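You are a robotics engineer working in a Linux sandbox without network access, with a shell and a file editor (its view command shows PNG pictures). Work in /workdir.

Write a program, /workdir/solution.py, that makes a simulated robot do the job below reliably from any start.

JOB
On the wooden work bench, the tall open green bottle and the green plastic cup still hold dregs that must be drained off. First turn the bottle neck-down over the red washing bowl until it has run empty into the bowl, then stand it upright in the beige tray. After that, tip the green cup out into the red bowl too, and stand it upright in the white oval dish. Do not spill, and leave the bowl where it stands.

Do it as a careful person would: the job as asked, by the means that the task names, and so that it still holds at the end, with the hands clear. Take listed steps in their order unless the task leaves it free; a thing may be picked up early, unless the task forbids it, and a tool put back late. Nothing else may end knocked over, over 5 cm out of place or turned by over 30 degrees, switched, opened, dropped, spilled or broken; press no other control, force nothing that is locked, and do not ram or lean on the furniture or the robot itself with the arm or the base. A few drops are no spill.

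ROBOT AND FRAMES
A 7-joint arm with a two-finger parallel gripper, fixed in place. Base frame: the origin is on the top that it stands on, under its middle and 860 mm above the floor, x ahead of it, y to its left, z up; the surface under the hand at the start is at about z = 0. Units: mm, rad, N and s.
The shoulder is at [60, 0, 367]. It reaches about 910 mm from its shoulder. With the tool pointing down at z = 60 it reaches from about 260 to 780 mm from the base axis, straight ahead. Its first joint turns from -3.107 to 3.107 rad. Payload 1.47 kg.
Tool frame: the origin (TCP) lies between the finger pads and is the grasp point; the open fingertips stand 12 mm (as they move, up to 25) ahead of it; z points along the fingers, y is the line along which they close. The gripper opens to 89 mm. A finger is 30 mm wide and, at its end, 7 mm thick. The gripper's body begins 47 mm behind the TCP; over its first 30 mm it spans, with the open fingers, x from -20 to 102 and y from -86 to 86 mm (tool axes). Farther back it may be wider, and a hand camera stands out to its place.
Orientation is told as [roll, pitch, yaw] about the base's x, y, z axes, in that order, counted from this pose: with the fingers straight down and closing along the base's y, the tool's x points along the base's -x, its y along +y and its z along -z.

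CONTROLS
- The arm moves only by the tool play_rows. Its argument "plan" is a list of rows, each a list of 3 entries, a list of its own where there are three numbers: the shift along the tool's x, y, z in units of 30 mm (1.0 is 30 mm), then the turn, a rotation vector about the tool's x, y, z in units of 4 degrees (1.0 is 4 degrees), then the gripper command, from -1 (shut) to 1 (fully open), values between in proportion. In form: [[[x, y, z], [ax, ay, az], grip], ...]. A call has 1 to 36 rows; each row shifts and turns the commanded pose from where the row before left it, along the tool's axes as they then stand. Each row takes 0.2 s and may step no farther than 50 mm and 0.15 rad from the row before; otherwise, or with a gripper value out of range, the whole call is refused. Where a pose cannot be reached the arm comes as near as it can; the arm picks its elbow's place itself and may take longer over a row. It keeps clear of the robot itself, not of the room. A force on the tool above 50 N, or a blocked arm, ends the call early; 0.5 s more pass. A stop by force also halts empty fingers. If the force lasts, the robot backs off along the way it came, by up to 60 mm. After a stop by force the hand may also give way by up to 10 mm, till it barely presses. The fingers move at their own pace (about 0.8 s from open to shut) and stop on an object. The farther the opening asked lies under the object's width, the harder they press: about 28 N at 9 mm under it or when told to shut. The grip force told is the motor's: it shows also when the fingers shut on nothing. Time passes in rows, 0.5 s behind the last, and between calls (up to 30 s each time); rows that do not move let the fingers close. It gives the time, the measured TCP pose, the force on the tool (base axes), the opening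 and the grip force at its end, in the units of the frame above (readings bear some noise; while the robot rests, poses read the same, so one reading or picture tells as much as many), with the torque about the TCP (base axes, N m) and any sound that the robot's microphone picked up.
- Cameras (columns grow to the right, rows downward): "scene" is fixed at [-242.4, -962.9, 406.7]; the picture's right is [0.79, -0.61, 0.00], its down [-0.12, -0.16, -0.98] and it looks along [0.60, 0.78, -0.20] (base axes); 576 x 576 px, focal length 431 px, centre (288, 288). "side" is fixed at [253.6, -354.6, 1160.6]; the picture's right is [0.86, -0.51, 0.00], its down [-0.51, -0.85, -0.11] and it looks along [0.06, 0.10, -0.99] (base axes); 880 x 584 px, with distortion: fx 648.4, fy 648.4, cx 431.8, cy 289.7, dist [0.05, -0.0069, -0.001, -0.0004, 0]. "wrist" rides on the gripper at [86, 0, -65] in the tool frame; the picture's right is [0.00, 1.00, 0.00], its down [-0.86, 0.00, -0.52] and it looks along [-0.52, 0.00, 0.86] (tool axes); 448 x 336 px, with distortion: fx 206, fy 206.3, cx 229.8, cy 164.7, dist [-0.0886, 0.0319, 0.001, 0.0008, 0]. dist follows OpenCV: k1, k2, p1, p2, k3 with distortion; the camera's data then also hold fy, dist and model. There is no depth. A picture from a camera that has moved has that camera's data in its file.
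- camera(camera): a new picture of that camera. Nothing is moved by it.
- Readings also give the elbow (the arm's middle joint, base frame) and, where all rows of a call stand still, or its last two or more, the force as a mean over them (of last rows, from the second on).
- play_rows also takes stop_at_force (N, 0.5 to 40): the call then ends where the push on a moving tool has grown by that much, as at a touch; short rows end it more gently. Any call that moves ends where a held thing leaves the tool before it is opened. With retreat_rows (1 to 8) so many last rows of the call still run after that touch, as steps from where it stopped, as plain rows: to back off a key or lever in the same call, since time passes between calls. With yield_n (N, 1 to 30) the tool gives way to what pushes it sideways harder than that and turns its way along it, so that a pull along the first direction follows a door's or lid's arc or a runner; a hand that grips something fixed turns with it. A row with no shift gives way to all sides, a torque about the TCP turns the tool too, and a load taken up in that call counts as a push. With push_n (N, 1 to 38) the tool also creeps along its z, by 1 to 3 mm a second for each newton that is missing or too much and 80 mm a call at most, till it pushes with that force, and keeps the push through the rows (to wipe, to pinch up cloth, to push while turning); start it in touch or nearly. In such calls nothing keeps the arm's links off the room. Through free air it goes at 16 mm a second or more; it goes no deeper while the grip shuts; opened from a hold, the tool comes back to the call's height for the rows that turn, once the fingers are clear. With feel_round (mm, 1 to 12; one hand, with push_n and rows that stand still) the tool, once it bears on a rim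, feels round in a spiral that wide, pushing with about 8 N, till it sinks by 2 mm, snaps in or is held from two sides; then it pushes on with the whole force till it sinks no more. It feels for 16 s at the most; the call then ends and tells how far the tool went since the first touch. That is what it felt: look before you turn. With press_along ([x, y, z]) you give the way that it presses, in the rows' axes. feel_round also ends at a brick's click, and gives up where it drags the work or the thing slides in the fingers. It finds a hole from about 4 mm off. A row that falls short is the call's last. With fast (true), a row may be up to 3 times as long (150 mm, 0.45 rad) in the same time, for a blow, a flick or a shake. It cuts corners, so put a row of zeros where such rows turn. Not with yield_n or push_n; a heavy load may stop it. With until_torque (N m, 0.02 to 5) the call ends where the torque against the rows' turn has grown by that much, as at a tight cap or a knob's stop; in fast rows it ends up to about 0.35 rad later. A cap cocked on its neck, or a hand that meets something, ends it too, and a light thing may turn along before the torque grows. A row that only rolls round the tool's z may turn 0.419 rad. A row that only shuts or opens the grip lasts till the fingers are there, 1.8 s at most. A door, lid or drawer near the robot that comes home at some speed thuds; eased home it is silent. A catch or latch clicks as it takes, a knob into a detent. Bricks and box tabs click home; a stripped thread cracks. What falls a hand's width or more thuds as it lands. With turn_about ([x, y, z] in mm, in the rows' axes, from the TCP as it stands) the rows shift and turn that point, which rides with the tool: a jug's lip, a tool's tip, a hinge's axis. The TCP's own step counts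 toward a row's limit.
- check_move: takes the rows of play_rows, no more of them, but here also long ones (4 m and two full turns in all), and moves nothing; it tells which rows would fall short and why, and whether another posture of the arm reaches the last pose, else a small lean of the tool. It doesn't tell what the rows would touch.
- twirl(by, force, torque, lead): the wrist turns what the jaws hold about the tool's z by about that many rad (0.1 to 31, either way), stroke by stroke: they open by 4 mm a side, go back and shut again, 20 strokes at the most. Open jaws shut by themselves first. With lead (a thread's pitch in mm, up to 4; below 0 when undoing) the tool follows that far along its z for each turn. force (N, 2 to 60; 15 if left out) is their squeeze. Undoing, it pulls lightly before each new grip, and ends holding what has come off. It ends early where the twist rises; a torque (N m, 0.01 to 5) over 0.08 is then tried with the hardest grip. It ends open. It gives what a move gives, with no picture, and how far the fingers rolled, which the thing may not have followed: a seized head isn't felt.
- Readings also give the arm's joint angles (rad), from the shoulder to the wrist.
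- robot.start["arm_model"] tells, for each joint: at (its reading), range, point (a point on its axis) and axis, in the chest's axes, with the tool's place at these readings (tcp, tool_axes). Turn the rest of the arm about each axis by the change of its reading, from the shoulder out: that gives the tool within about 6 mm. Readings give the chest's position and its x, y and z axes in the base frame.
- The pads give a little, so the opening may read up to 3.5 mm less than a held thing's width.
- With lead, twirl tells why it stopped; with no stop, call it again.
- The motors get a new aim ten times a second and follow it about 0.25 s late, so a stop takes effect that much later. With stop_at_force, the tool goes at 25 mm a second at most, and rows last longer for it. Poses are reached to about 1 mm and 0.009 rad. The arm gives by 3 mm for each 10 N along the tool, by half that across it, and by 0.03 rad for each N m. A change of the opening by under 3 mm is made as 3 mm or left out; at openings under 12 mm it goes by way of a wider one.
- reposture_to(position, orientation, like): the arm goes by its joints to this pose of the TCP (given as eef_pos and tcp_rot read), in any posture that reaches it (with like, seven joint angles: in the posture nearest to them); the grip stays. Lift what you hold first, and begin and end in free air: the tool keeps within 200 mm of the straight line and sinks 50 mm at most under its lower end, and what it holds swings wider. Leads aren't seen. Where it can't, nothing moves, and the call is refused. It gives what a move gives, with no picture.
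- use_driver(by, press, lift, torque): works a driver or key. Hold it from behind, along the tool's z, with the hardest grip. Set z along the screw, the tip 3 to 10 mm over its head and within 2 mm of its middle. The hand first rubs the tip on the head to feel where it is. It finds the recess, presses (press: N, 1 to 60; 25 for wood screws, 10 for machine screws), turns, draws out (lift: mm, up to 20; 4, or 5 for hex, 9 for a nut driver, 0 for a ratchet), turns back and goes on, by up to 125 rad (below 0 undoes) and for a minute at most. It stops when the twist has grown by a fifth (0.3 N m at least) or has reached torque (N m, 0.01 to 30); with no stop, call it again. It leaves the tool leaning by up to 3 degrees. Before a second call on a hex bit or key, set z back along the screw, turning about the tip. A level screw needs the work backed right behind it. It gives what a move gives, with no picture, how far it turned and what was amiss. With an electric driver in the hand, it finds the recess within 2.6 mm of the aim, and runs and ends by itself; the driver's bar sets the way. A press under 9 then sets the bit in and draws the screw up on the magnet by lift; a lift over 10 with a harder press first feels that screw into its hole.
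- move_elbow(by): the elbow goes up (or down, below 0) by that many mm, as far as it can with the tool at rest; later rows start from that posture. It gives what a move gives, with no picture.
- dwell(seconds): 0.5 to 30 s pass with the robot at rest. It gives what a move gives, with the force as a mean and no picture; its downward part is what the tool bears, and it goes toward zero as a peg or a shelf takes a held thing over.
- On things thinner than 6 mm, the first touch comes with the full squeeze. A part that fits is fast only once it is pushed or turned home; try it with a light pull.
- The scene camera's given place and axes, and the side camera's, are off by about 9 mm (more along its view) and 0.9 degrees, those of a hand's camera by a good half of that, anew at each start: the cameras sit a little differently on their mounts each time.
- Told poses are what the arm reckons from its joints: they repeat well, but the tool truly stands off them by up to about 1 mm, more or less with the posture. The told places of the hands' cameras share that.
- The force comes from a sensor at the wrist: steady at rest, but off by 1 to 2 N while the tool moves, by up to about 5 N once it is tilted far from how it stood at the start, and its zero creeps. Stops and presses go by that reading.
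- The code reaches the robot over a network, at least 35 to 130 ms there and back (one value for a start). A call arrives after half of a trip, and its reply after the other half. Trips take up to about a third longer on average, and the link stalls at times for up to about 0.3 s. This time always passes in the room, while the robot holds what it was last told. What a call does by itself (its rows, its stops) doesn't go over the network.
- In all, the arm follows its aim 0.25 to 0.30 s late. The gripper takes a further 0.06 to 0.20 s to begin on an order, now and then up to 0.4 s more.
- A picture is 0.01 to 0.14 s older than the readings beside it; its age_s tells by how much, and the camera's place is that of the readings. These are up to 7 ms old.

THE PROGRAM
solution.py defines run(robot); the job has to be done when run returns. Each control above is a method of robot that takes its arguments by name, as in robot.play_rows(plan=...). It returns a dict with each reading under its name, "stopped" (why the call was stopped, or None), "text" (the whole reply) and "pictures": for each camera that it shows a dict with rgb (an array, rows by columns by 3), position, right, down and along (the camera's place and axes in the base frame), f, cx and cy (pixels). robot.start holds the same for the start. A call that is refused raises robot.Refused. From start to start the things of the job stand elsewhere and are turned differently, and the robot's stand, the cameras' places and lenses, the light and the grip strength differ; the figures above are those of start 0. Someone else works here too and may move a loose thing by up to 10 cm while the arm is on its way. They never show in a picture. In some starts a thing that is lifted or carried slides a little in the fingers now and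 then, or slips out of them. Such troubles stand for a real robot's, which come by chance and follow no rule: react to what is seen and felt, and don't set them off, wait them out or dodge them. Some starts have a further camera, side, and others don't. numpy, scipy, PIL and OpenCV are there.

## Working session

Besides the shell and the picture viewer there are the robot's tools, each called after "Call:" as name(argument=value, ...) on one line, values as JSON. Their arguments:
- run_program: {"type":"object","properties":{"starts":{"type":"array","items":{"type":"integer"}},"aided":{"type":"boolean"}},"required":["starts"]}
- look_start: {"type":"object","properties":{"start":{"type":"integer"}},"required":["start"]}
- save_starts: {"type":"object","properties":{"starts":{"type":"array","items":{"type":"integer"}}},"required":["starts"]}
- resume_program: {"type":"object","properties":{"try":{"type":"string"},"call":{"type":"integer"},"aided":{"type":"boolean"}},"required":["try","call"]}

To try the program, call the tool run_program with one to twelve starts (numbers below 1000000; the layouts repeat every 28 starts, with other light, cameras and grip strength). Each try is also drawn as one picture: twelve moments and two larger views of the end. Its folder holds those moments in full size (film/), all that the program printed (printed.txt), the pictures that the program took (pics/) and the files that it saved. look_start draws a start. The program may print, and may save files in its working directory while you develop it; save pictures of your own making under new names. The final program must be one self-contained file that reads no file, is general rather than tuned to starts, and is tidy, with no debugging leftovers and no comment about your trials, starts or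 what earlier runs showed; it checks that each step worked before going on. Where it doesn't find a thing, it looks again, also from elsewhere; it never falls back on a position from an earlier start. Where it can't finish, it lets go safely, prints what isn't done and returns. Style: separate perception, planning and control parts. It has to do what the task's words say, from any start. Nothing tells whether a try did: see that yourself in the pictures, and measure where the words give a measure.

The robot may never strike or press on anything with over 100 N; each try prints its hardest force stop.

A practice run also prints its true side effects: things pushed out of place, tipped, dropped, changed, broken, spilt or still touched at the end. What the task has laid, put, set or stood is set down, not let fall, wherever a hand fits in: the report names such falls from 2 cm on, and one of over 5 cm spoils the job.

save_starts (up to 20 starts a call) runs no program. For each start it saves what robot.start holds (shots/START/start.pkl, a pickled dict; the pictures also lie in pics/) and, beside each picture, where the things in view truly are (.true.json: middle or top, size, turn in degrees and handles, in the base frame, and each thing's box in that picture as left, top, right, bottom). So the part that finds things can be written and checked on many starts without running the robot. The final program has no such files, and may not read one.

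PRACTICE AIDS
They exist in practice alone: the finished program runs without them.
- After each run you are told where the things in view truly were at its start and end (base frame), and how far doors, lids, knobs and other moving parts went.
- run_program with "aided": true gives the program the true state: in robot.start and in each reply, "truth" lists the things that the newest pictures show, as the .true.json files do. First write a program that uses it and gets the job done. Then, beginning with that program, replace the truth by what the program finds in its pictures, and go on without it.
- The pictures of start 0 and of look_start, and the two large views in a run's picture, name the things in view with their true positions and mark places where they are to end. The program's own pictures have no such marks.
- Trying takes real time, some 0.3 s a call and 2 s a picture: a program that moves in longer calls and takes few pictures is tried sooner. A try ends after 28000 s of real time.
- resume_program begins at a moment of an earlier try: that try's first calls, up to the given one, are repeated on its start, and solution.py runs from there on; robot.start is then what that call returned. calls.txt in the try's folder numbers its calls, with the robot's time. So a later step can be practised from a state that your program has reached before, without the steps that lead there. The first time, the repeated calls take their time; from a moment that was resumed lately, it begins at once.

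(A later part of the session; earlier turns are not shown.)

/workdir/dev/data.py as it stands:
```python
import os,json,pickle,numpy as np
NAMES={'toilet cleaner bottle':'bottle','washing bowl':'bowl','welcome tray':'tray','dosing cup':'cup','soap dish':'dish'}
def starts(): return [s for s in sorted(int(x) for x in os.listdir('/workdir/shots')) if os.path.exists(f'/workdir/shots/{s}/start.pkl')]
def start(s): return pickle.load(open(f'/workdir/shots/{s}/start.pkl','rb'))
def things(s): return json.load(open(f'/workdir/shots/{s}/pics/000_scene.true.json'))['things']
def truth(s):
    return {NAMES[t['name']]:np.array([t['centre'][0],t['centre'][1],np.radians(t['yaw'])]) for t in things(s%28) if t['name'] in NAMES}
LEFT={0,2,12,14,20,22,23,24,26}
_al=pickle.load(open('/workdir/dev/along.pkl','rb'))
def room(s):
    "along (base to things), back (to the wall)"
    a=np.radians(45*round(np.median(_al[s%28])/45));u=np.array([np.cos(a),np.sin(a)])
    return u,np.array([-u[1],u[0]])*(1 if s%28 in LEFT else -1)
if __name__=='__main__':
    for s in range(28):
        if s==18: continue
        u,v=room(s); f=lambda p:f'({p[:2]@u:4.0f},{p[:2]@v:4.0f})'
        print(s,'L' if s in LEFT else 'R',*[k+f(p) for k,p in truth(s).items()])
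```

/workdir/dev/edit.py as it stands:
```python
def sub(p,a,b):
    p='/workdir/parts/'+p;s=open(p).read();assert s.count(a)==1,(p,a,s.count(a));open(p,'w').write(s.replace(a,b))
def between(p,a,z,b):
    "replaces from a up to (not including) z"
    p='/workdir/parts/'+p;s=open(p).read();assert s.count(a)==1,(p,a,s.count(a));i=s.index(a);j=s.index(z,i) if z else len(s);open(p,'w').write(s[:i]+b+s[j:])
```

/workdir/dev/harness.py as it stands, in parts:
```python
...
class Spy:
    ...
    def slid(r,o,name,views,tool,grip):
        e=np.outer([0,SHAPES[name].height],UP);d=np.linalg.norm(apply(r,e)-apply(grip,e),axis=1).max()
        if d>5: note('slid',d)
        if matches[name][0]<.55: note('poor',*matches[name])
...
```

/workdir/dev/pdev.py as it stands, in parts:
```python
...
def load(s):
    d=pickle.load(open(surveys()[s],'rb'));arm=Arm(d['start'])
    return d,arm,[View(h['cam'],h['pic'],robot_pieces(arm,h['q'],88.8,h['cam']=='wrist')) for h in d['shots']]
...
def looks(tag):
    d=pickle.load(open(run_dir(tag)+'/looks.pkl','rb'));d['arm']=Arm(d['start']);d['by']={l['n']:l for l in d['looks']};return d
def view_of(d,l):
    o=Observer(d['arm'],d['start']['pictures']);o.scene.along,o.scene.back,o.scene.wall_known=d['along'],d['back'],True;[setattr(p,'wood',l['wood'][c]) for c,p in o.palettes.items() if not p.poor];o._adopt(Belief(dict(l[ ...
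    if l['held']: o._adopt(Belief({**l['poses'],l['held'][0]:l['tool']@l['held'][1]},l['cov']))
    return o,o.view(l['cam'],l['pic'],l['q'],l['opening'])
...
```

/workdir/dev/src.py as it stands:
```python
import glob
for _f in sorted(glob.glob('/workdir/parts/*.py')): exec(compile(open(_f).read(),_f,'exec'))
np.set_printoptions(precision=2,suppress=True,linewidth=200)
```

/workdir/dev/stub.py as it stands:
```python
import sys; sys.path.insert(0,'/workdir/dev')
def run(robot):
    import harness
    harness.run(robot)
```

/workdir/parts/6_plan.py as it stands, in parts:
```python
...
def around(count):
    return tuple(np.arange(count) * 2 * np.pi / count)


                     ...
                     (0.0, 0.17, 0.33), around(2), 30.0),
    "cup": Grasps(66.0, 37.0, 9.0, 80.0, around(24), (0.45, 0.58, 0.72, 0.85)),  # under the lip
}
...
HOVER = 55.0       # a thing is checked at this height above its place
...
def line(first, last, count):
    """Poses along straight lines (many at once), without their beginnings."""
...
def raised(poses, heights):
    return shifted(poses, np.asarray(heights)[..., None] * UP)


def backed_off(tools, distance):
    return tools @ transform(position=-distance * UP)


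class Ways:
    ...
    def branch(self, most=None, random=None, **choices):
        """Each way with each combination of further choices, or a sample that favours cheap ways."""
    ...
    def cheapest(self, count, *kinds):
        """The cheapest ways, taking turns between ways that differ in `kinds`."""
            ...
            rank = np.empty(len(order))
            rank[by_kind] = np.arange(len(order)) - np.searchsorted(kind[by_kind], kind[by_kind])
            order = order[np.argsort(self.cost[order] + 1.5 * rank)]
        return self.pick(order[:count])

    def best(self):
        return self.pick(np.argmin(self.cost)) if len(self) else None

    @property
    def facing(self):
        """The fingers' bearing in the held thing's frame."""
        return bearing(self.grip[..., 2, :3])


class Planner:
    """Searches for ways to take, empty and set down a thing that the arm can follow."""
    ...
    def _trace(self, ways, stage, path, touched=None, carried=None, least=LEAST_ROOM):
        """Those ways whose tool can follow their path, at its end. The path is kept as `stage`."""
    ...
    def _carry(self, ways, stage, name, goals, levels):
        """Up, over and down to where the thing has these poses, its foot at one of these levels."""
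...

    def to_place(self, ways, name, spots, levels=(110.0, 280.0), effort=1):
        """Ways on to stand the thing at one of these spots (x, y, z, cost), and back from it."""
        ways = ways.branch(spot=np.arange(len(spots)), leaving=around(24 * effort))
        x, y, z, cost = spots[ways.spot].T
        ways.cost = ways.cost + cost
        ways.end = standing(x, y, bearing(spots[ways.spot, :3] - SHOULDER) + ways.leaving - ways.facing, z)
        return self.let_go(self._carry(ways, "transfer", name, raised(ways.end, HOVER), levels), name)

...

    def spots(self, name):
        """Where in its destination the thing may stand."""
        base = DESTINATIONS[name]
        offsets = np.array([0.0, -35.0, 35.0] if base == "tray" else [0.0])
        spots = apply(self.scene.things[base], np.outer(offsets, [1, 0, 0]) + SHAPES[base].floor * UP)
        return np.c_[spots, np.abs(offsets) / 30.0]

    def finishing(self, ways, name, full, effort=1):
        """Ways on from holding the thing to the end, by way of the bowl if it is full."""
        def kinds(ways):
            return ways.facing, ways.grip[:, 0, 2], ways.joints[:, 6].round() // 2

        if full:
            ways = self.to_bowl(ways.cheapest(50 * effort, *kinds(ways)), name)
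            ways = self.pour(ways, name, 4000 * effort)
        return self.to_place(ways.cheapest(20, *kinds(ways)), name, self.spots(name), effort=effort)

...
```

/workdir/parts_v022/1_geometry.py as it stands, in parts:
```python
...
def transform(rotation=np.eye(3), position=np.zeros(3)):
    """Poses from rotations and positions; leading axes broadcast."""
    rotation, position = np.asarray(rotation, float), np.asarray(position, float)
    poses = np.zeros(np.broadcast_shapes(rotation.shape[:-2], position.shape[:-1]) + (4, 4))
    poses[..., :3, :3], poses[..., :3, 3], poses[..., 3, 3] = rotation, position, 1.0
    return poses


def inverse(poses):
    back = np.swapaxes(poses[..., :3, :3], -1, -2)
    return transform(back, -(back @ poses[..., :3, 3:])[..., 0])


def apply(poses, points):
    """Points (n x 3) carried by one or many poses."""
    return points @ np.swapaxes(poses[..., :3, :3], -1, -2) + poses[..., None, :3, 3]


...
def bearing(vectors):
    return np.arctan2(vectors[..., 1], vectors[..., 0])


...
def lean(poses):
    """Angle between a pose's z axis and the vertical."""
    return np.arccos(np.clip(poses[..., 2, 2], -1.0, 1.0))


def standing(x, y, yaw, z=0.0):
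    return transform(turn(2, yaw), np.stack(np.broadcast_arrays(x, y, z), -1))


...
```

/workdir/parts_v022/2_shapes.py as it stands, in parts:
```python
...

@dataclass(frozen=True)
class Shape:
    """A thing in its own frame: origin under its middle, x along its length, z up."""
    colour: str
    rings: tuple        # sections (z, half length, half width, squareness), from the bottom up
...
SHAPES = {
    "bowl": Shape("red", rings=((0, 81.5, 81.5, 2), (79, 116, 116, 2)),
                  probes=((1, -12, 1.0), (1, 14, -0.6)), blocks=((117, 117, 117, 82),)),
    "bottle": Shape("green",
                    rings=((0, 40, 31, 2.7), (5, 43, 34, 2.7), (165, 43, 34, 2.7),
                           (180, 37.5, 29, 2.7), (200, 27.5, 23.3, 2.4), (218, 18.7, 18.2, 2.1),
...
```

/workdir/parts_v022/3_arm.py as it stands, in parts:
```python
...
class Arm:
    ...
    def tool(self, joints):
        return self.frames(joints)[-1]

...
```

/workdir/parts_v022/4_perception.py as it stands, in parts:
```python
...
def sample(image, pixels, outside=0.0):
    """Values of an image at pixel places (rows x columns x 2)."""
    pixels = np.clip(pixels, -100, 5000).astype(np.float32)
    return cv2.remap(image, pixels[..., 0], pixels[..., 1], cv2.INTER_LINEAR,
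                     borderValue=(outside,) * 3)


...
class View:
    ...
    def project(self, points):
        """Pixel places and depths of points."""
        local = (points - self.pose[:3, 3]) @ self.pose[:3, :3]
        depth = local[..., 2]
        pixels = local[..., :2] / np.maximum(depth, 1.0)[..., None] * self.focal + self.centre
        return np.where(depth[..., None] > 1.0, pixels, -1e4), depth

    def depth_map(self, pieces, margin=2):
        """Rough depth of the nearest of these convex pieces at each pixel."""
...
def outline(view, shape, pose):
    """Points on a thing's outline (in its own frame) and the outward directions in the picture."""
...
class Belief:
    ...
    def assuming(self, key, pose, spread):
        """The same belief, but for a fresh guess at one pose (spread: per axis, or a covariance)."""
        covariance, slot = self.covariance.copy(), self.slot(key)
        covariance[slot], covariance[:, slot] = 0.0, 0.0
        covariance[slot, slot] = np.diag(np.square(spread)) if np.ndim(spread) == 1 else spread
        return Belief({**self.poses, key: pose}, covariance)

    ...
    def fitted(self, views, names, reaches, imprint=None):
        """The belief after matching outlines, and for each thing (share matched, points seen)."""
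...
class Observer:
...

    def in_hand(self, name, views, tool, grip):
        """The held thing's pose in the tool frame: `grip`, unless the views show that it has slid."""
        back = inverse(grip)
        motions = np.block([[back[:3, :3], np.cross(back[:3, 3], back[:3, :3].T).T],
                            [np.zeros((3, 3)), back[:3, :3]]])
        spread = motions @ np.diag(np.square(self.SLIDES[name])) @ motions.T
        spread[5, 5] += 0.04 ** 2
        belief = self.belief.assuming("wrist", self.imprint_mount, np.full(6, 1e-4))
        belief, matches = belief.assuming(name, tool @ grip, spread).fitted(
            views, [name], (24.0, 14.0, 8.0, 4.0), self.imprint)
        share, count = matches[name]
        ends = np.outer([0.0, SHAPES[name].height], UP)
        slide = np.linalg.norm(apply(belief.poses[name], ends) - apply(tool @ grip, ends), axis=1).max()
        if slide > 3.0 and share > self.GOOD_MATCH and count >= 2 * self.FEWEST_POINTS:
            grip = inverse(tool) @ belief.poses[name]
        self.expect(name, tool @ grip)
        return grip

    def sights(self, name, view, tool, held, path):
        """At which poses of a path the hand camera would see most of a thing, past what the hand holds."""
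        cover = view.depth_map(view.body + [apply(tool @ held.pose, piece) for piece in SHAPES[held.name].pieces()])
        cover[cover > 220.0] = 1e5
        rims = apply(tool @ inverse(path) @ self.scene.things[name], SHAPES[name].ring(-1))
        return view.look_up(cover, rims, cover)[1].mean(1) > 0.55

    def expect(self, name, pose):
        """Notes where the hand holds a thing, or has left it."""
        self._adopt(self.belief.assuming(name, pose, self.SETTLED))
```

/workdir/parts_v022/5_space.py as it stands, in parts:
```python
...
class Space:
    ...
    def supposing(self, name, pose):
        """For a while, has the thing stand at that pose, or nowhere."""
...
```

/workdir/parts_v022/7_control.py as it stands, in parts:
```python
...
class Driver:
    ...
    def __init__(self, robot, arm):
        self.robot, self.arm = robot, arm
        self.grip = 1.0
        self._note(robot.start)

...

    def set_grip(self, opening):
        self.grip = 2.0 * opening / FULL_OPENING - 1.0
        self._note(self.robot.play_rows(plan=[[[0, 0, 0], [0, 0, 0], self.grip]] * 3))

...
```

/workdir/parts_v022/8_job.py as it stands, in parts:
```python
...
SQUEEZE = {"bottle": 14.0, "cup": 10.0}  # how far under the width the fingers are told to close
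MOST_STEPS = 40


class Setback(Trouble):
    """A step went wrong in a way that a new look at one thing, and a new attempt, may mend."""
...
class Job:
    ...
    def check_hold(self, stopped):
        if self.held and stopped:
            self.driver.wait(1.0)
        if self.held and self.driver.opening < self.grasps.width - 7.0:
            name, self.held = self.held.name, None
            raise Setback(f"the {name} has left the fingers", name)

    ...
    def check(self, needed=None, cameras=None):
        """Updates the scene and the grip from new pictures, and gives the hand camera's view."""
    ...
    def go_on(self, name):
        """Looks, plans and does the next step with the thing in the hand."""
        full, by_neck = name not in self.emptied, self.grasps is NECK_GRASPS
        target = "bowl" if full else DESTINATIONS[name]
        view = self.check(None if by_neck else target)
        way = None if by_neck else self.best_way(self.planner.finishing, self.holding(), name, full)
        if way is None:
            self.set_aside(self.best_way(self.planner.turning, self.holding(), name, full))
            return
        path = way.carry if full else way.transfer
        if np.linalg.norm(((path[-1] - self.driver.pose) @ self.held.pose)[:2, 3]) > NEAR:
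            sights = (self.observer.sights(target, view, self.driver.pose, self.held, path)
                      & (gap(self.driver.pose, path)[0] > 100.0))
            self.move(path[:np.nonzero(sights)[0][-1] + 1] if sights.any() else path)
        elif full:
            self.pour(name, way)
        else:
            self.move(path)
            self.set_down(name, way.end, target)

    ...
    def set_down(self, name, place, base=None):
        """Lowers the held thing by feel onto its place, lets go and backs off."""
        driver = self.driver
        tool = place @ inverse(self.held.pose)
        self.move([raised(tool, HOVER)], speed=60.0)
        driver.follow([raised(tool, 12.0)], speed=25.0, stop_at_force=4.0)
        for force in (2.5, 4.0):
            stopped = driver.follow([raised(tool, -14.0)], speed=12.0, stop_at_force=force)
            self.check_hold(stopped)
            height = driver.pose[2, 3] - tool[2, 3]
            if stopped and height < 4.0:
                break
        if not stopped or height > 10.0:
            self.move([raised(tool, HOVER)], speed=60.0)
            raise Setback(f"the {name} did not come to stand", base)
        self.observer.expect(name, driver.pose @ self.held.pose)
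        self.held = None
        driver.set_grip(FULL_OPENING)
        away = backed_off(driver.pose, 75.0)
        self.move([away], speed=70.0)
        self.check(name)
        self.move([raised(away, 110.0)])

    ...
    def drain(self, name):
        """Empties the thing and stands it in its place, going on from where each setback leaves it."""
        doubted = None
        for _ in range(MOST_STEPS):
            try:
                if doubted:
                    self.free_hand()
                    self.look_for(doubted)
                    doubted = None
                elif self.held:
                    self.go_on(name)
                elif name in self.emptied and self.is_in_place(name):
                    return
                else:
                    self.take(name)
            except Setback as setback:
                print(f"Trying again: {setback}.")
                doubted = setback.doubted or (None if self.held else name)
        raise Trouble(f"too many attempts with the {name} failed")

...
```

```bash
cd /workdir; export OMP_NUM_THREADS=1 OPENBLAS_NUM_THREADS=1; cd dev; python3 - <<'E'
from edit import *
sub('6_plan.py','(0.45, 0.58, 0.72, 0.85)),  # under the lip','(0.38, 0.48, 0.58, 0.68)),  # under the lip')
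between('6_plan.py','    def to_place(','    def spots(','''    def to_place(self, ways, name, spots, levels, effort, base=None):
        """Ways on to stand the thing at one of these spots (x, y, z, cost), and back from it."""
        ways = ways.branch(spot=np.arange(len(spots)), leaving=around(24 * effort))
        x, y, z, cost = spots[ways.spot].T
        ways.cost = ways.cost + cost
        facing = bearing(spots[ways.spot, :3] - SHOULDER) + ways.leaving
        ways.end = standing(x, y, facing - ways.facing, z)
        ways = self._carry(ways, "transfer", name, raised(ways.end, HOVER), levels)
        with self.space.supposing(name, None):
            path = line(self.arm.tool(ways.joints), ways.end @ inverse(ways.grip), 2)
            ways = self._trace(ways, "lower", path, touched=base, least=3.0)
            last = ways.end @ inverse(ways.grip)
            away = backed_off(last, 75.0)
            path = np.concatenate([line(last, away, 3), line(away, raised(away, 110.0), 3)], 1)
            return self._trace(ways, "retreat", path, touched=base, least=3.0)

''')
sub('6_plan.py','''        return self.to_place(ways.cheapest(20, *kinds(ways)), name, self.spots(name), effort=effort)''','''        return self.to_place(ways.cheapest(20, *kinds(ways)), name, self.spots(name), (110.0, 280.0),
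                             effort, DESTINATIONS[name])''')
E
time python3 plandev.py | cut -d'|' -f1,3
```

```text
 0 | 166 100 2s c5.5 sk165 p28 r0 sd30 t123 f165 sp0
 1 | 102 46 2s c8.6 sk165 p28 r0 sd70 t123 f173 sp0
 2 | 103 343 2s c5.7 sk180 p28 r0 sd30 t123 f165 sp0
 3 | 70 180 2s c5.3 sk90 p28 r0 sd50 t123 f165 sp0
 4 | 130 59 2s c6.8 sk90 p28 r0 sd30 t123 f135 sp0
 5 | 101 123 2s c5.5 sk165 p28 r0 sd50 t123 f165 sp0
 6 | 191 200 2s c5.6 sk105 p33 r0 sd-50 t123 f165 sp0
 7 | 89 89 2s c6.1 sk150 p33 r0 sd70 t123 f173 sp0
 8 | 118 177 2s c5.8 sk150 p39 r0 sd70 t123 f174 sp0
 9 | 65 194 2s c5.7 sk195 p39 r0 sd70 t123 f174 sp0
10 | 53 160 2s c5.9 sk165 p39 r0 sd70 t123 f174 sp0
11 | 160 228 2s c5.8 sk120 p39 r0 sd70 t123 f174 sp0
12 | 150 151 1s c7.4 sk210 p39 r0 sd50 t123 f202 sp0
13 | 177 152 2s c6.4 sk105 p33 r0 sd70 t123 f173 sp0
14 | 119 128 2s c5.8 sk255 p33 r0 sd-70 t123 f173 sp0
15 | 94 212 2s c5.8 sk255 p28 r0 sd70 t123 f173 sp0
16 | 81 198 2s c5.7 sk270 p33 r0 sd70 t123 f173 sp0
17 | 139 50 2s c6.7 sk150 p28 r0 sd70 t123 f173 sp0
19 | 101 122 2s c5.8 sk255 p33 r0 sd70 t123 f173 sp0
20 | 111 236 2s c5.7 sk45 p28 r0 sd70 t123 f173 sp0
21 | 140 121 2s c6.7 sk30 p33 r0 sd70 t123 f173 sp0
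22 | 60 298 2s c6.5 sk60 p33 r0 sd70 t123 f173 sp0
23 | 175 117 2s c6.2 sk75 p33 r0 sd70 t123 f173 sp0
24 | 122 294 2s c5.8 sk105 p33 r0 sd70 t123 f173 sp0
25 | 129 71 2s c6.2 sk90 p28 r0 sd50 t123 f165 sp0
26 | 66 256 1s c6.9 sk135 p33 r0 sd50 t123 f195 sp0
27 | 110 34 2s c7.3 sk225 p33 r0 sd70 t123 f173 sp0
real	0m57.136s
user	1m41.520s
sys	0m6.200s
```

```bash
cd /workdir; grep -c "check" runs/01[3-8]_*/log.txt | awk -F: '{s+=$2} END {print s}'; grep "poor" runs/01[3-8]_*/log.txt | cut -c1-80; grep "slid" runs/01[3-8]_*/log.txt | cut -c1-80; cat dev/pdev.py; ls runs/022_start12 runs/021_start24 runs/020_start132
```

```text
479
runs/013_start19/log.txt:[28 38s] slid 6.8
runs/013_start19/log.txt:[32 45s] slid 8.2
runs/013_start21/log.txt:[34 47s] slid 8.7
runs/013_start21/log.txt:[46 81s] slid 8.1
runs/013_start23/log.txt:[47 81s] slid 5.1
runs/013_start24/log.txt:[38 55s] slid 8.0
runs/013_start24/log.txt:[110 168s] slid 6.5
runs/013_start26/log.txt:[32 42s] slid 12.5
runs/014_start69/log.txt:[64 209s] slid 13.7
runs/015_start28/log.txt:[83 142s] slid 5.7
runs/015_start28/log.txt:[129 214s] slid 5.2
runs/015_start29/log.txt:[32 48s] slid 12.3
runs/015_start29/log.txt:[37 56s] slid 9.8
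runs/015_start31/log.txt:[46 77s] slid 5.2
runs/015_start32/log.txt:[55 92s] slid 6.2
runs/015_start32/log.txt:[82 126s] slid 13.7
runs/015_start35/log.txt:[51 88s] slid 9.7
runs/018_start132/log.txt:[65 110s] slid 5.4
runs/018_start132/log.txt:[72 135s] slid 8.4
runs/018_start39/log.txt:[46 68s] slid 17.2
from src import *
import data,pickle,time,glob,sys
sys.path.insert(0,'/workdir');from mont import mont
def surveys():
    return {int(f.split('start')[1].split('/')[0]):f for f in sorted(glob.glob('/workdir/runs/*/survey.pkl'))}
def load(s):
    d=pickle.load(open(surveys()[s],'rb'));arm=Arm(d['start'])
    return d,arm,[View(h['cam'],h['pic'],robot_pieces(arm,h['q'],88.8,h['cam']=='wrist')) for h in d['shots']]
def true_poses(s): return {n:standing(*p) for n,p in data.truth(s).items()}
def true_scene(s):
    u,v=data.room(s);return Scene(np.r_[u,0],np.r_[v,0],True,true_poses(s))
def wood_of(view,scene):
    a,b=np.meshgrid(np.arange(150,950,10.),np.arange(-50,200,10.))
    t,vis=view.look_up(view.tones,scene.place(a,b),view.depth_map(view.body));t=t[vis]
    t=t[(t[:,0]>0.05)&(t[:,0]<0.42)&(t[:,1]<-0.12)&(t[:,1]>-0.75)]
    return np.median(t,0) if len(t)>60 else WOOD
def draw(view,belief,k=2,reach=4,names=None):
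    belief.aim([view]);im=cv2.resize(view.rgb.astype(np.uint8)[...,::-1],None,fx=k,fy=k,interpolation=cv2.INTER_CUBIC)
    m=cv2.resize((view.depth_map(view.body)<1e4).astype(np.uint8),None,fx=k,fy=k,interpolation=cv2.INTER_NEAREST)
    cv2.drawContours(im,cv2.findContours(m,cv2.RETR_LIST,cv2.CHAIN_APPROX_NONE)[0],-1,(255,128,0))
    P=lambda p:tuple(((p+.5)*k-.5).round().astype(int).tolist())
    for n in names or SHAPES:
        if n not in belief.poses or SHAPES[n].colour not in view.colours: continue
        e=find_edges(view,n,belief.poses[n],belief.cover(view,n),reach)
        for p,q,st in zip(view.project(apply(belief.poses[n],e.points))[0],e.pixels,e.strength):
            cv2.circle(im,P(p),1,(255,0,255) if st<.5 else (255,255,0),-1)
            if st>=.5: cv2.line(im,P(p),P(q),(0,0,255))
    return im
def run_dir(tag): return sorted(glob.glob(f'/workdir/runs/*{tag}'))[-1]
def looks(tag):
    d=pickle.load(open(run_dir(tag)+'/looks.pkl','rb'));d['arm']=Arm(d['start']);d['by']={l['n']:l for l in d['looks']};return d
def view_of(d,l):
    o=Observer(d['arm'],d['start']['pictures']);o.scene.along,o.scene.back,o.scene.wall_known=d['along'],d['back'],True;[setattr(p,'wood',l['wood'][c]) for c,p in o.palettes.items() if not p.poor];o._adopt(Belief(dict(l['poses']),l['cov']))
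    if l['held']: o._adopt(Belief({**l['poses'],l['held'][0]:l['tool']@l['held'][1]},l['cov']))
    return o,o.view(l['cam'],l['pic'],l['q'],l['opening'])
def show(tag,ns,cols=3,w=600,overlay=True,out='a'):
    d=looks(tag);ims=[]
    for n in ns:
        o,v=view_of(d,d['by'][n]);im=draw(v,o.belief) if overlay else v.rgb.astype(np.uint8)[...,::-1].copy()
        cv2.putText(im,str(n),(5,30),0,1,(0,0,255),2);ims.append(im)
    cv2.imwrite(f'/workdir/v/{out}.png',mont(ims,cols,w))
runs/020_start132:
calls.txt
film
film.png
pics
printed.txt
solution.py

runs/021_start24:
calls.txt
film
film.png
pics
printed.txt
solution.py

runs/022_start12:
calls.txt
film
film.png
pics
printed.txt
solution.py
```

```bash
cd /workdir/dev; grep -l "left the fingers" ../runs/*/log.txt; python3 - <<'E'
import pickle,glob,re
for f in sorted(glob.glob('/workdir/runs/01[1-8]*/log.txt')):
    s=open(f).read()
    m=re.search(r'\[(\d+) \d+s\] said Trying again: the \w+ has left',s)
    if not m: continue
    n=int(m.group(1));d=pickle.load(open(f.replace('log.txt','looks.pkl'),'rb'))
    print(f)
    for k,name,r in d['calls']:
        if n-6<=k<=n+1 and name!='camera': print('  ',k,name,r['time_s'],r['eef_pos'],r['opening'],r['finger_force'],r['force'],str(r.get('stopped'))[:100])
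E
```

```text
../runs/012_start12/log.txt
../runs/013_start24/log.txt
../runs/018_start132/log.txt
/workdir/runs/018_start132/log.txt
   94 play_rows 171.2 [342.2, -404.6, 51.1] 68.4 26.2 [-0.4, 0.7, -0.4] None
   96 play_rows 173.4 [342.6, -405.6, 106.3] 68.4 26.2 [-0.5, 0.8, -1.7] None
   99 play_rows 175.7 [346.4, -406.3, 182.4] 58.1 0.0 [-0.5, 0.9, -0.8] stopped in row 6: the held thing left the tool; the commanded pose is now the measured one
   100 dwell 177.2 [346.4, -406.5, 182.3] 58.1 0.1 [-0.6, 0.8, -0.9] None
   101 play_rows 178.8 [346.4, -406.5, 182.3] 88.9 0.1 [-0.6, 0.8, -0.9] None
```

```bash
cd /workdir/dev; python3 - <<'E'
from edit import *
between('4_perception.py','    def in_hand(','    def sights(','''    def in_hand(self, name, views, tool, grip):
        """The held thing's pose in the tool frame: `grip`, unless the views show that it has slid."""
        back, held = inverse(grip), tool @ grip
        motions = np.block([[back[:3, :3], np.cross(back[:3, 3], back[:3, :3].T).T],
                            [np.zeros((3, 3)), back[:3, :3]]])
        spread = motions @ np.diag(np.square(self.SLIDES[name])) @ motions.T
        spread[5, 5] += 0.04 ** 2
        belief = self.belief.assuming("wrist", self.imprint_mount, np.full(6, 1e-4))
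        found, needed = held, self.GOOD_MATCH
        for sunk in (0.0, 15.0, 30.0, 45.0):
            guess = belief.assuming(name, held @ transform(position=-sunk * UP), spread)
            fit, matches = guess.fitted(views, [name], (24.0, 14.0, 8.0, 4.0), None if sunk else self.imprint)
            share, count = matches[name]
            if count < 2 * self.FEWEST_POINTS:
                break
            if share > needed:
                found, needed = fit.poses[name], share + 0.08
            if share > 0.75:
                break
        if separation(name, found, held) > 3.0:
            held = found
        self.expect(name, held)
        return inverse(tool) @ held

''')
sub('2_shapes.py','''

@dataclass
class Scene:''','''

def separation(name, first, last):
    """How far the ends of a thing's axis lie apart at two poses."""
    ends = np.outer([0.0, SHAPES[name].height], UP)
    return np.linalg.norm(apply(first, ends) - apply(last, ends), axis=1).max()


@dataclass
class Scene:''')
E
cat > shares.py <<'E'
import re,glob,numpy as np
S={'bot':[],'cup':[]}
for f in sorted(glob.glob('/workdir/runs/01[3-8]*/log.txt')):
    held=None
    for l in open(f):
        m=re.search(r'plan (bot|cup)',l)
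        if m: held=m.group(1)
        if 'hand@' in l:
            m=re.search(held+r'\(([\d.]+),(\d+)\)',l);S[held].append((float(m.group(1)),int(m.group(2))))
for k,v in S.items():
    v=np.array(v);print(k,len(v),np.percentile(v[:,0],[0,2,5,10,25,50,90]),np.percentile(v[:,1],[0,5,50]))
E
python3 shares.py
```

```text
bot 117 [0.71   0.7532 0.768  0.81   0.85   0.89   0.96  ] [ 57.   85.8 209. ]
cup 119 [0.76 0.78 0.82 0.83 0.85 0.88 0.93] [131.  136.8 175. ]
```

```bash
cd /workdir/dev; export OMP_NUM_THREADS=1 OPENBLAS_NUM_THREADS=1; cat > bigslide.py <<'E'
from pdev import *
def one(tag):
    d=looks(tag);L=d['looks'];out=[]
    groups=[[l]+[m for m in L if l['n']<m['n']<=l['n']+2 and m['cam']!='wrist'] for l in L if l['cam']=='wrist' and l['held']]
    groups=[g for g in groups if len(g)>1]
    for g in groups[::2]:
        l=g[0];name,grip=l['held'];row=f'{tag} {l["n"]} {name[:3]} t{np.degrees(lean(l["tool"]@grip)):.0f}:'
        for up in (0,12,24,36,48):
            o,v=view_of(d,l);vs=[v]+[view_of(d,m)[1] for m in g[1:]]
            wrong=grip@transform(position=up*UP);o.belief.aim(vs)
            p,n=outline(v,SHAPES[name],l['tool']@wrong);px,dp=v.project(apply(l['tool']@wrong,p));k=sample(v.depth_map(v.body),px[None])[0]>dp-15
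            o.imprint=p[k],n[k],np.zeros(k.sum());o.imprint_mount=o.belief.poses['wrist']
            r=o.in_hand(name,vs,l['tool'],wrong);row+=f' {separation(name,r,grip):4.0f}'
        out.append(row)
    return '\n'.join(out)
if __name__=='__main__':
    import multiprocessing as mp
    with mp.Pool(2) as p:
        for o in p.imap(one,sys.argv[1:]): print(o,flush=True)
E
python3 bigslide.py 015_start33 015_start34 015_start36 015_start37 015_start38 015_start40
```

```text
015_start33 27 bot t0:    4    4    3    4    6
015_start33 36 bot t71:    5    5    6    5    4
015_start33 49 bot t0:    5    5    6    6   17
015_start33 81 cup t0:    0    3    4    4    4
015_start33 94 cup t0:    3    3    4    4    4
015_start33 102 cup t0:    0    3    3    4    4multiprocessing.pool.RemoteTraceback: 
"""
Traceback (most recent call last):
  File "/workdir/dev/bigslide.py", line 3, in one
    d=looks(tag);L=d['looks'];out=[]
  File "/workdir/dev/pdev.py", line 31, in looks
    d=pickle.load(open(run_dir(tag)+'/looks.pkl','rb'));d['arm']=Arm(d['start']);d['by']={l['n']:l for l in d['looks']};return d
                       ~~~~~~~^^^^^
  File "/workdir/dev/pdev.py", line 29, in run_dir
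    def run_dir(tag): return sorted(glob.glob(f'/workdir/runs/*{tag}'))[-1]
                             ~~~~~~~~~~~~~~~~~~~~~~~~~~~~~~~~~~~~~~~~~~^^^^
IndexError: list index out of range
"""

The above exception was the direct cause of the following exception:

Traceback (most recent call last):
  File "/workdir/dev/bigslide.py", line 19, in <module>
    for o in p.imap(one,sys.argv[1:]): print(o,flush=True)
             ~~~~~~^^^^^^^^^^^^^^^^^^
IndexError: list index out of range
```

```bash
cd /workdir/dev; export OMP_NUM_THREADS=1 OPENBLAS_NUM_THREADS=1; python3 bigslide.py 015_start36 015_start37 015_start38 015_start40 015_start30 015_start31
```

```text
015_start36 26 bot t0:    0    3    3    4    4
015_start36 35 bot t72:    0    3    3    3    3
015_start36 48 bot t0:    0    3    3    3    3
015_start36 78 cup t0:    0    3    4    3    3
015_start36 91 cup t0:    0    2    3    3    3
015_start37 27 bot t0:    0    3    3    4    2
015_start37 36 bot t71:    0    2    2    2    3
015_start37 49 bot t0:    0    2    3    3    4
015_start37 80 cup t0:    0    1    1    1    1
015_start37 93 cup t0:    0    1    1    2    1
015_start38 27 bot t0:    0    2    2    3    3
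015_start38 36 bot t71:    4    3    2    1    3
015_start38 49 bot t0:    4    5    5   13    4
015_start38 80 cup t0:    0    2    3    2    3
015_start38 89 cup t38:    0    2    3    3    3
015_start38 101 cup t0:    3    3    4    4    4
015_start40 30 bot t0:    0    2    2    3    3
015_start40 61 bot t0:    0    2    3    7    3
015_start40 70 bot t72:    3    4    4    4    4
015_start40 84 bot t0:    0    3    3    5    3
015_start40 115 cup t0:    0    2    2    3    3
015_start40 128 cup t0:    0    2    3    3    3
015_start40 136 cup t0:    3    3    4    5    5
015_start30 29 bot t0:    0    2    2    2    2
015_start30 38 bot t71:    0    2    3    3    4
015_start30 51 bot t0:    0    2    4    2    2
015_start30 83 cup t0:    0    2    3    2    3
015_start30 96 cup t0:    0    2    2    3    2
015_start30 104 cup t0:    0    1    2    2    2
015_start31 27 bot t0:    0    3    3    5    2
015_start31 36 bot t65:    0    3    4    5    3
015_start31 48 bot t0:    6    6    9   11   13
015_start31 79 cup t0:    3    3    4    4    4
015_start31 92 cup t3:    0    1    1    2    1
```

```bash
cd /workdir/dev; python3 - <<'E'
from edit import *
sub('8_job.py','''        if self.held and self.driver.opening < self.grasps.width - 7.0:''','''        if self.held and self.driver.opening < self.driver.aim + 2.0:''')
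sub('7_control.py','''        self.grip = 1.0
''','''        self.aim = FULL_OPENING  # the opening that the fingers are told
''')
sub('7_control.py','''    def set_grip(self, opening):
        self.grip = 2.0 * opening / FULL_OPENING - 1.0
''','''    @property
    def grip(self):
        return 2.0 * self.aim / FULL_OPENING - 1.0

    def set_grip(self, opening):
        self.aim = opening
''')
sub('8_job.py','''        view = self.check(None if by_neck else target)
''','''        view = self.check(None if by_neck else target)
        if full and inverse(self.held.pose)[2, 3] > self.grasps.height + FARTHEST_SLIDE:
            raise Setback(f"the {name} has slid too far in the fingers", name)
''')
sub('8_job.py','''MOST_STEPS = 40
''','''FARTHEST_SLIDE = 28.0  # a thing that has slid farther is taken anew before it is tipped
MOST_STEPS, MOST_SETBACKS = 40, 8
''')
sub('8_job.py','''        if not stopped or height > 10.0:
''','''        if not stopped or (base and height > 10.0):
''')
sub('8_job.py','''        doubted = None
        for _ in range(MOST_STEPS):''','''        doubted, setbacks = None, 0
        for _ in range(MOST_STEPS):''')
sub('8_job.py','''                print(f"Trying again: {setback}.")
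''','''                setbacks += 1
                if setbacks > MOST_SETBACKS:
                    break
                print(f"Trying again: {setback}.")
''')
E
cd ..; cp dev/stub.py solution.py
```

```text
(no output)
```

Call:
run_program(starts=[132,24,12,1,4,27], aided=true)

```text
start 132: the program ran to its end; ended at 232 s after 129 calls; force stops 0; side effects: none; picture: runs/023_start132/film.png
truly, at the start (base frame, mm): toilet cleaner bottle middle [548.0, -660.0, 132.0], turned 54.0 degrees; washing bowl middle [622.0, -398.0, 40.0], turned 132.0 degrees; welcome tray middle [429.0, -140.0, 18.0], turned -154.0 degrees; dosing cup middle [347.0, -400.0, 35.0], turned -1.0 degrees; soap dish middle [224.0, -277.0, 26.0], turned -95.0 degrees; tap aerator middle [283.0, -28.0, 6.0], turned -45.0 degrees; ultraviolet steriliser start button middle [569.0, -39.0, 46.0], slid to -0.0 (shut 0.0, open 3.0)
truly, at the end (base frame, mm): toilet cleaner bottle middle [428.0, -146.0, 136.0], turned 81.0 degrees; washing bowl middle [622.0, -398.0, 40.0], turned 132.0 degrees; welcome tray middle [429.0, -140.0, 18.0], turned -154.0 degrees; dosing cup middle [225.0, -277.0, 69.0], turned 37.0 degrees; soap dish middle [224.0, -277.0, 26.0], turned -95.0 degrees; tap aerator middle [283.0, -28.0, 6.0], turned -45.0 degrees
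truly, parts that move: ultraviolet steriliser start button slides from 0 (shut) to 3 (open) mm: -0 at the start, -0 to -0 on the way, -0 at the end; electric toothbrush on button slides from 0 (shut) to 3 (open) mm: -0 at the start, -0 to -0 on the way, -0 at the end; battery tester test button slides from 0 (shut) to 3 (open) mm: -0 at the start, -0 to -0 on the way, -0 at the end; battery charger charge button slides from 0 (shut) to 3 (open) mm: -0 at the start, -0 to -0 on the way, -0 at the end; ultraviolet steriliser lid turns from 0 (shut) to 105 (open) degrees: -0 at the start, -0 to -0 on the way, -0 at the end; ultrasonic cleaner start button slides from 0 (shut) to 3 (open) mm: -0 at the start, -0 to -0 on the way, -0 at the end; tape drawer slides from 0 (shut) to 110 (open) mm: 0 at the start, 0 to 0 on the way, 0 at the end; bench batteries drawer slides from 0 (shut) to 370 (open) mm: -0 at the start, -0 to -0 on the way, -0 at the end

start 24: the program ran to its end; ended at 195 s after 123 calls; force stops 0; side effects: none; picture: runs/023_start24/film.png
truly, at the start (base frame, mm): toilet cleaner bottle middle [436.0, -500.0, 132.0], turned 123.0 degrees; washing bowl middle [614.0, -342.0, 40.0], turned 59.0 degrees; welcome tray middle [467.0, -150.0, 18.0], turned -129.0 degrees; dosing cup middle [298.0, -424.0, 35.0], turned -57.0 degrees; soap dish middle [243.0, -283.0, 26.0], turned 22.0 degrees; guest shampoo bottle middle [741.0, -15.0, 509.0], turned -38.0 degrees; guest shampoo bottle middle [771.0, -43.0, 509.0], turned -40.0 degrees; ultraviolet steriliser start button middle [569.0, -40.0, 46.0], slid to -0.0 (shut 0.0, open 3.0); guest shampoo cap middle [741.0, -15.0, 544.0], turned -38.0 degrees; guest shampoo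 bottle middle [799.0, -70.0, 509.0], turned -46.0 degrees; guest shampoo cap middle [771.0, -43.0, 544.0], turned -40.0 degrees; guest shampoo cap middle [799.0, -70.0, 544.0], turned -46.0 degrees; guest shampoo bottle middle [771.0, 13.0, 509.0], turned -38.0 degrees; thread tape reel middle [613.0, 166.0, 356.0], turned -45.0 degrees; guest shampoo bottle middle [800.0, -12.0, 509.0], turned -49.0 degrees; guest shower gel bottle middle [849.0, -125.0, 509.0], turned -42.0 degrees
truly, at the end (base frame, mm): toilet cleaner bottle middle [466.0, -153.0, 136.0], turned -147.0 degrees; washing bowl middle [614.0, -342.0, 40.0], turned 59.0 degrees; welcome tray middle [467.0, -150.0, 18.0], turned -129.0 degrees; dosing cup middle [244.0, -283.0, 69.0], turned -28.0 degrees; soap dish middle [243.0, -283.0, 26.0], turned 23.0 degrees; tap aerator middle [283.0, -28.0, 6.0], turned -45.0 degrees
truly, parts that move: ultraviolet steriliser start button slides from 0 (shut) to 3 (open) mm: -0 at the start, -0 to -0 on the way, -0 at the end; electric toothbrush on button slides from 0 (shut) to 3 (open) mm: -0 at the start, -0 to -0 on the way, -0 at the end; battery tester test button slides from 0 (shut) to 3 (open) mm: -0 at the start, -0 to -0 on the way, -0 at the end; battery charger charge button slides from 0 (shut) to 3 (open) mm: -0 at the start, -0 to -0 on the way, -0 at the end; ultraviolet steriliser lid turns from 0 (shut) to 105 (open) degrees: -0 at the start, -0 to -0 on the way, -0 at the end; ultrasonic cleaner start button slides from 0 (shut) to 3 (open) mm: -0 at the start, -0 to -0 on the way, -0 at the end; bench batteries drawer slides from 0 (shut) to 370 (open) mm: 0 at the start, 0 to 0 on the way, 0 at the end; bench candles drawer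 slides from 0 (shut) to 370 (open) mm: 0 at the start, 0 to 0 on the way, 0 at the end
Trying again: the arm did not get to the cup.

start 12: the program ran to its end; ended at 236 s after 150 calls; force stops 0; side effects: none; picture: runs/023_start12/film.png
truly, at the start (base frame, mm): toilet cleaner bottle middle [577.0, -611.0, 132.0], turned 29.0 degrees; washing bowl middle [641.0, -377.0, 40.0], turned -141.0 degrees; welcome tray middle [414.0, -203.0, 18.0], turned -132.0 degrees; dosing cup middle [357.0, -435.0, 35.0], turned -150.0 degrees; soap dish middle [197.0, -306.0, 26.0], turned -138.0 degrees
truly, at the end (base frame, mm): toilet cleaner bottle middle [413.0, -208.0, 136.0], turned 73.0 degrees; washing bowl middle [641.0, -377.0, 40.0], turned -141.0 degrees; welcome tray middle [414.0, -203.0, 18.0], turned -132.0 degrees; dosing cup middle [200.0, -308.0, 68.0], turned -64.0 degrees; soap dish middle [200.0, -308.0, 26.0], turned -143.0 degrees; tap aerator middle [283.0, -28.0, 6.0], turned -45.0 degrees
truly, parts that move: electric toothbrush on button slides from 0 (shut) to 3 (open) mm: -0 at the start, -0 to -0 on the way, -0 at the end; battery tester test button slides from 0 (shut) to 3 (open) mm: -0 at the start, -0 to -0 on the way, -0 at the end; battery charger charge button slides from 0 (shut) to 3 (open) mm: -0 at the start, -0 to -0 on the way, -0 at the end; ultraviolet steriliser start button slides from 0 (shut) to 3 (open) mm: -0 at the start, -0 to -0 on the way, -0 at the end; ultraviolet steriliser lid turns from 0 (shut) to 105 (open) degrees: -0 at the start, -0 to -0 on the way, -0 at the end; ultrasonic cleaner start button slides from 0 (shut) to 3 (open) mm: -0 at the start, -0 to -0 on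 the way, -0 at the end; bench batteries drawer slides from 0 (shut) to 370 (open) mm: 0 at the start, 0 to 0 on the way, 0 at the end

start 1: the program ran to its end; ended at 189 s after 115 calls; force stops 0; side effects: none; picture: runs/023_start1/film.png
truly, at the start (base frame, mm): toilet cleaner bottle middle [212.0, 252.0, 132.0], turned 136.0 degrees; washing bowl middle [375.0, 108.0, 40.0], turned 33.0 degrees; welcome tray middle [556.0, 283.0, 18.0], turned 123.0 degrees; dosing cup middle [452.0, 483.0, 35.0], turned 177.0 degrees; soap dish middle [585.0, 575.0, 26.0], turned -179.0 degrees
truly, at the end (base frame, mm): toilet cleaner bottle middle [557.0, 284.0, 136.0], turned 150.0 degrees; washing bowl middle [375.0, 108.0, 40.0], turned 33.0 degrees; welcome tray middle [556.0, 283.0, 18.0], turned 123.0 degrees; dosing cup middle [587.0, 574.0, 68.0], turned -173.0 degrees; soap dish middle [585.0, 574.0, 26.0], turned 175.0 degrees; tap aerator middle [714.0, 460.0, 6.0], turned -135.0 degrees; reading glasses middle [813.0, 530.0, 7.0], turned -127.0 degrees; descaler tablet middle [795.0, 421.0, 6.0], turned -135.0 degrees; descaler tablet middle [774.0, 378.0, 6.0], turned -85.0 degrees; bench batteries drawer middle [678.0, 602.0, -140.0], slid to 0.0 (shut 0.0, open 370.0)
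truly, parts that move: electric toothbrush on button slides from 0 (shut) to 3 (open) mm: -0 at the start, -0 to -0 on the way, -0 at the end; battery tester test button slides from 0 (shut) to 3 (open) mm: -0 at the start, -0 to -0 on the way, -0 at the end; battery charger charge button slides from 0 (shut) to 3 (open) mm: -0 at the start, -0 to -0 on the way, -0 at the end; ultraviolet steriliser start button slides from 0 (shut) to 3 (open) mm: -0 at the start, -0 to -0 on the way, -0 at the end; ultraviolet steriliser lid turns from 0 (shut) to 105 (open) degrees: -0 at the start, -0 to -0 on the way, -0 at the end; ultrasonic cleaner start button slides from 0 (shut) to 3 (open) mm: -0 at the start, -0 to -0 on the way, -0 at the end; bench batteries drawer slides from 0 (shut) to 370 (open) mm: 0 at the start, 0 to 0 on the way, 0 at the end; bench candles drawer slides from 0 (shut) to 370 (open) mm: 0 at the start, 0 to 0 on the way, 0 at the end

start 4: the program ran to its end; ended at 179 s after 119 calls; force stops 0; side effects: none; picture: runs/023_start4/film.png
truly, at the start (base frame, mm): toilet cleaner bottle middle [255.0, -180.0, 132.0], turned -75.0 degrees; washing bowl middle [176.0, -422.0, 40.0], turned -133.0 degrees; welcome tray middle [342.0, -629.0, 18.0], turned 60.0 degrees; dosing cup middle [402.0, -321.0, 35.0], turned 177.0 degrees; soap dish middle [648.0, -605.0, 26.0], turned -34.0 degrees; white toothbrush head middle [2.0, -310.0, 185.0], turned 135.0 degrees; electric toothbrush on button middle [10.0, -301.0, 115.0], slid to -0.0 (shut 0.0, open 3.0); guest shower gel bottle middle [-130.0, -595.0, 509.0], turned 132.0 degrees; electric toothbrush middle [0.0, -311.0, 86.0], turned 135.0 degrees; guest shampoo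 bottle middle [-21.0, -707.0, 509.0], turned 134.0 degrees; guest shower gel cap middle [-130.0, -595.0, 544.0], turned 132.0 degrees; guest shampoo bottle middle [7.0, -735.0, 509.0], turned 140.0 degrees; guest conditioner bottle middle [-184.0, -543.0, 509.0], turned 141.0 degrees; guest shampoo cap middle [-21.0, -707.0, 544.0], turned 134.0 degrees; guest shampoo bottle middle [37.0, -763.0, 509.0], turned 142.0 degrees; guest shampoo cap middle [7.0, -735.0, 544.0], turned 140.0 degrees
truly, at the end (base frame, mm): toilet cleaner bottle middle [340.0, -632.0, 136.0], turned 33.0 degrees; washing bowl middle [176.0, -422.0, 40.0], turned -133.0 degrees; welcome tray middle [342.0, -629.0, 18.0], turned 60.0 degrees; dosing cup middle [648.0, -606.0, 69.0], turned -132.0 degrees; soap dish middle [648.0, -605.0, 26.0], turned -34.0 degrees; tap aerator middle [495.0, -750.0, 6.0], turned 135.0 degrees; reading glasses middle [566.0, -849.0, 7.0], turned 143.0 degrees; descaler tablet middle [456.0, -831.0, 6.0], turned 135.0 degrees; descaler tablet middle [414.0, -810.0, 6.0], turned -175.0 degrees; bench batteries drawer middle [637.0, -713.0, -140.0], slid to 0.0 (shut 0.0, open 370.0)
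truly, parts that move: electric toothbrush on button slides from 0 (shut) to 3 (open) mm: -0 at the start, -0 to -0 on the way, -0 at the end; battery tester test button slides from 0 (shut) to 3 (open) mm: -0 at the start, -0 to -0 on the way, -0 at the end; battery charger charge button slides from 0 (shut) to 3 (open) mm: -0 at the start, -0 to -0 on the way, -0 at the end; ultraviolet steriliser start button slides from 0 (shut) to 3 (open) mm: -0 at the start, -0 to -0 on the way, -0 at the end; ultraviolet steriliser lid turns from 0 (shut) to 105 (open) degrees: -0 at the start, -0 to -0 on the way, -0 at the end; ultrasonic cleaner start button slides from 0 (shut) to 3 (open) mm: -0 at the start, -0 to -0 on the way, -0 at the end; bench batteries drawer slides from 0 (shut) to 370 (open) mm: 0 at the start, 0 to 0 on the way, 0 at the end; bench candles drawer slides from 0 (shut) to 370 (open) mm: 0 at the start, 0 to 0 on the way, 0 at the end

start 27: the program ran to its end; ended at 184 s after 118 calls; force stops 0; side effects: none; picture: runs/023_start27/film.png
truly, at the start (base frame, mm): toilet cleaner bottle middle [242.0, 348.0, 132.0], turned -76.0 degrees; washing bowl middle [458.0, 197.0, 40.0], turned 46.0 degrees; welcome tray middle [608.0, 378.0, 18.0], turned 119.0 degrees; dosing cup middle [392.0, 483.0, 35.0], turned 143.0 degrees; soap dish middle [616.0, 604.0, 26.0], turned 128.0 degrees; white toothbrush head middle [310.0, 2.0, 185.0], turned -135.0 degrees; electric toothbrush on button middle [301.0, 10.0, 115.0], slid to -0.0 (shut 0.0, open 3.0); electric toothbrush middle [311.0, 0.0, 86.0], turned -135.0 degrees; guest shower gel bottle middle [653.0, -72.0, 509.0], turned -132.0 degrees; guest shampoo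 cap middle [212.0, -42.0, 74.0], turned -125.0 degrees; guest shampoo bottle middle [707.0, -21.0, 509.0], turned -136.0 degrees; battery tester test button middle [520.0, 3.0, 19.0], slid to -0.0 (shut 0.0, open 3.0); guest shower gel cap middle [653.0, -72.0, 544.0], turned -132.0 degrees; guest conditioner bottle middle [543.0, -184.0, 509.0], turned -129.0 degrees; guest shampoo bottle middle [735.0, 7.0, 509.0], turned -130.0 degrees; guest shampoo cap middle [707.0, -21.0, 544.0], turned -136.0 degrees
truly, at the end (base frame, mm): toilet cleaner bottle middle [613.0, 374.0, 136.0], turned -46.0 degrees; washing bowl middle [458.0, 197.0, 40.0], turned 46.0 degrees; welcome tray middle [608.0, 378.0, 18.0], turned 119.0 degrees; dosing cup middle [617.0, 603.0, 69.0], turned 124.0 degrees; soap dish middle [617.0, 604.0, 26.0], turned 128.0 degrees; tap aerator middle [749.0, 495.0, 6.0], turned -135.0 degrees; reading glasses middle [848.0, 566.0, 7.0], turned -127.0 degrees; descaler tablet middle [831.0, 456.0, 6.0], turned -135.0 degrees; descaler tablet middle [810.0, 414.0, 6.0], turned -85.0 degrees; bench batteries drawer middle [713.0, 638.0, -140.0], slid to 0.0 (shut 0.0, open 370.0)
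truly, parts that move: electric toothbrush on button slides from 0 (shut) to 3 (open) mm: -0 at the start, -0 to -0 on the way, -0 at the end; battery tester test button slides from 0 (shut) to 3 (open) mm: -0 at the start, -0 to -0 on the way, -0 at the end; battery charger charge button slides from 0 (shut) to 3 (open) mm: -0 at the start, -0 to -0 on the way, -0 at the end; ultraviolet steriliser start button slides from 0 (shut) to 3 (open) mm: -0 at the start, -0 to -0 on the way, -0 at the end; ultraviolet steriliser lid turns from 0 (shut) to 105 (open) degrees: -0 at the start, -0 to -0 on the way, -0 at the end; ultrasonic cleaner start button slides from 0 (shut) to 3 (open) mm: -0 at the start, -0 to -0 on the way, -0 at the end; bench batteries drawer slides from 0 (shut) to 370 (open) mm: 0 at the start, 0 to 0 on the way, 0 at the end; bench candles drawer slides from 0 (shut) to 370 (open) mm: 0 at the start, 0 to 0 on the way, 0 at the end
```

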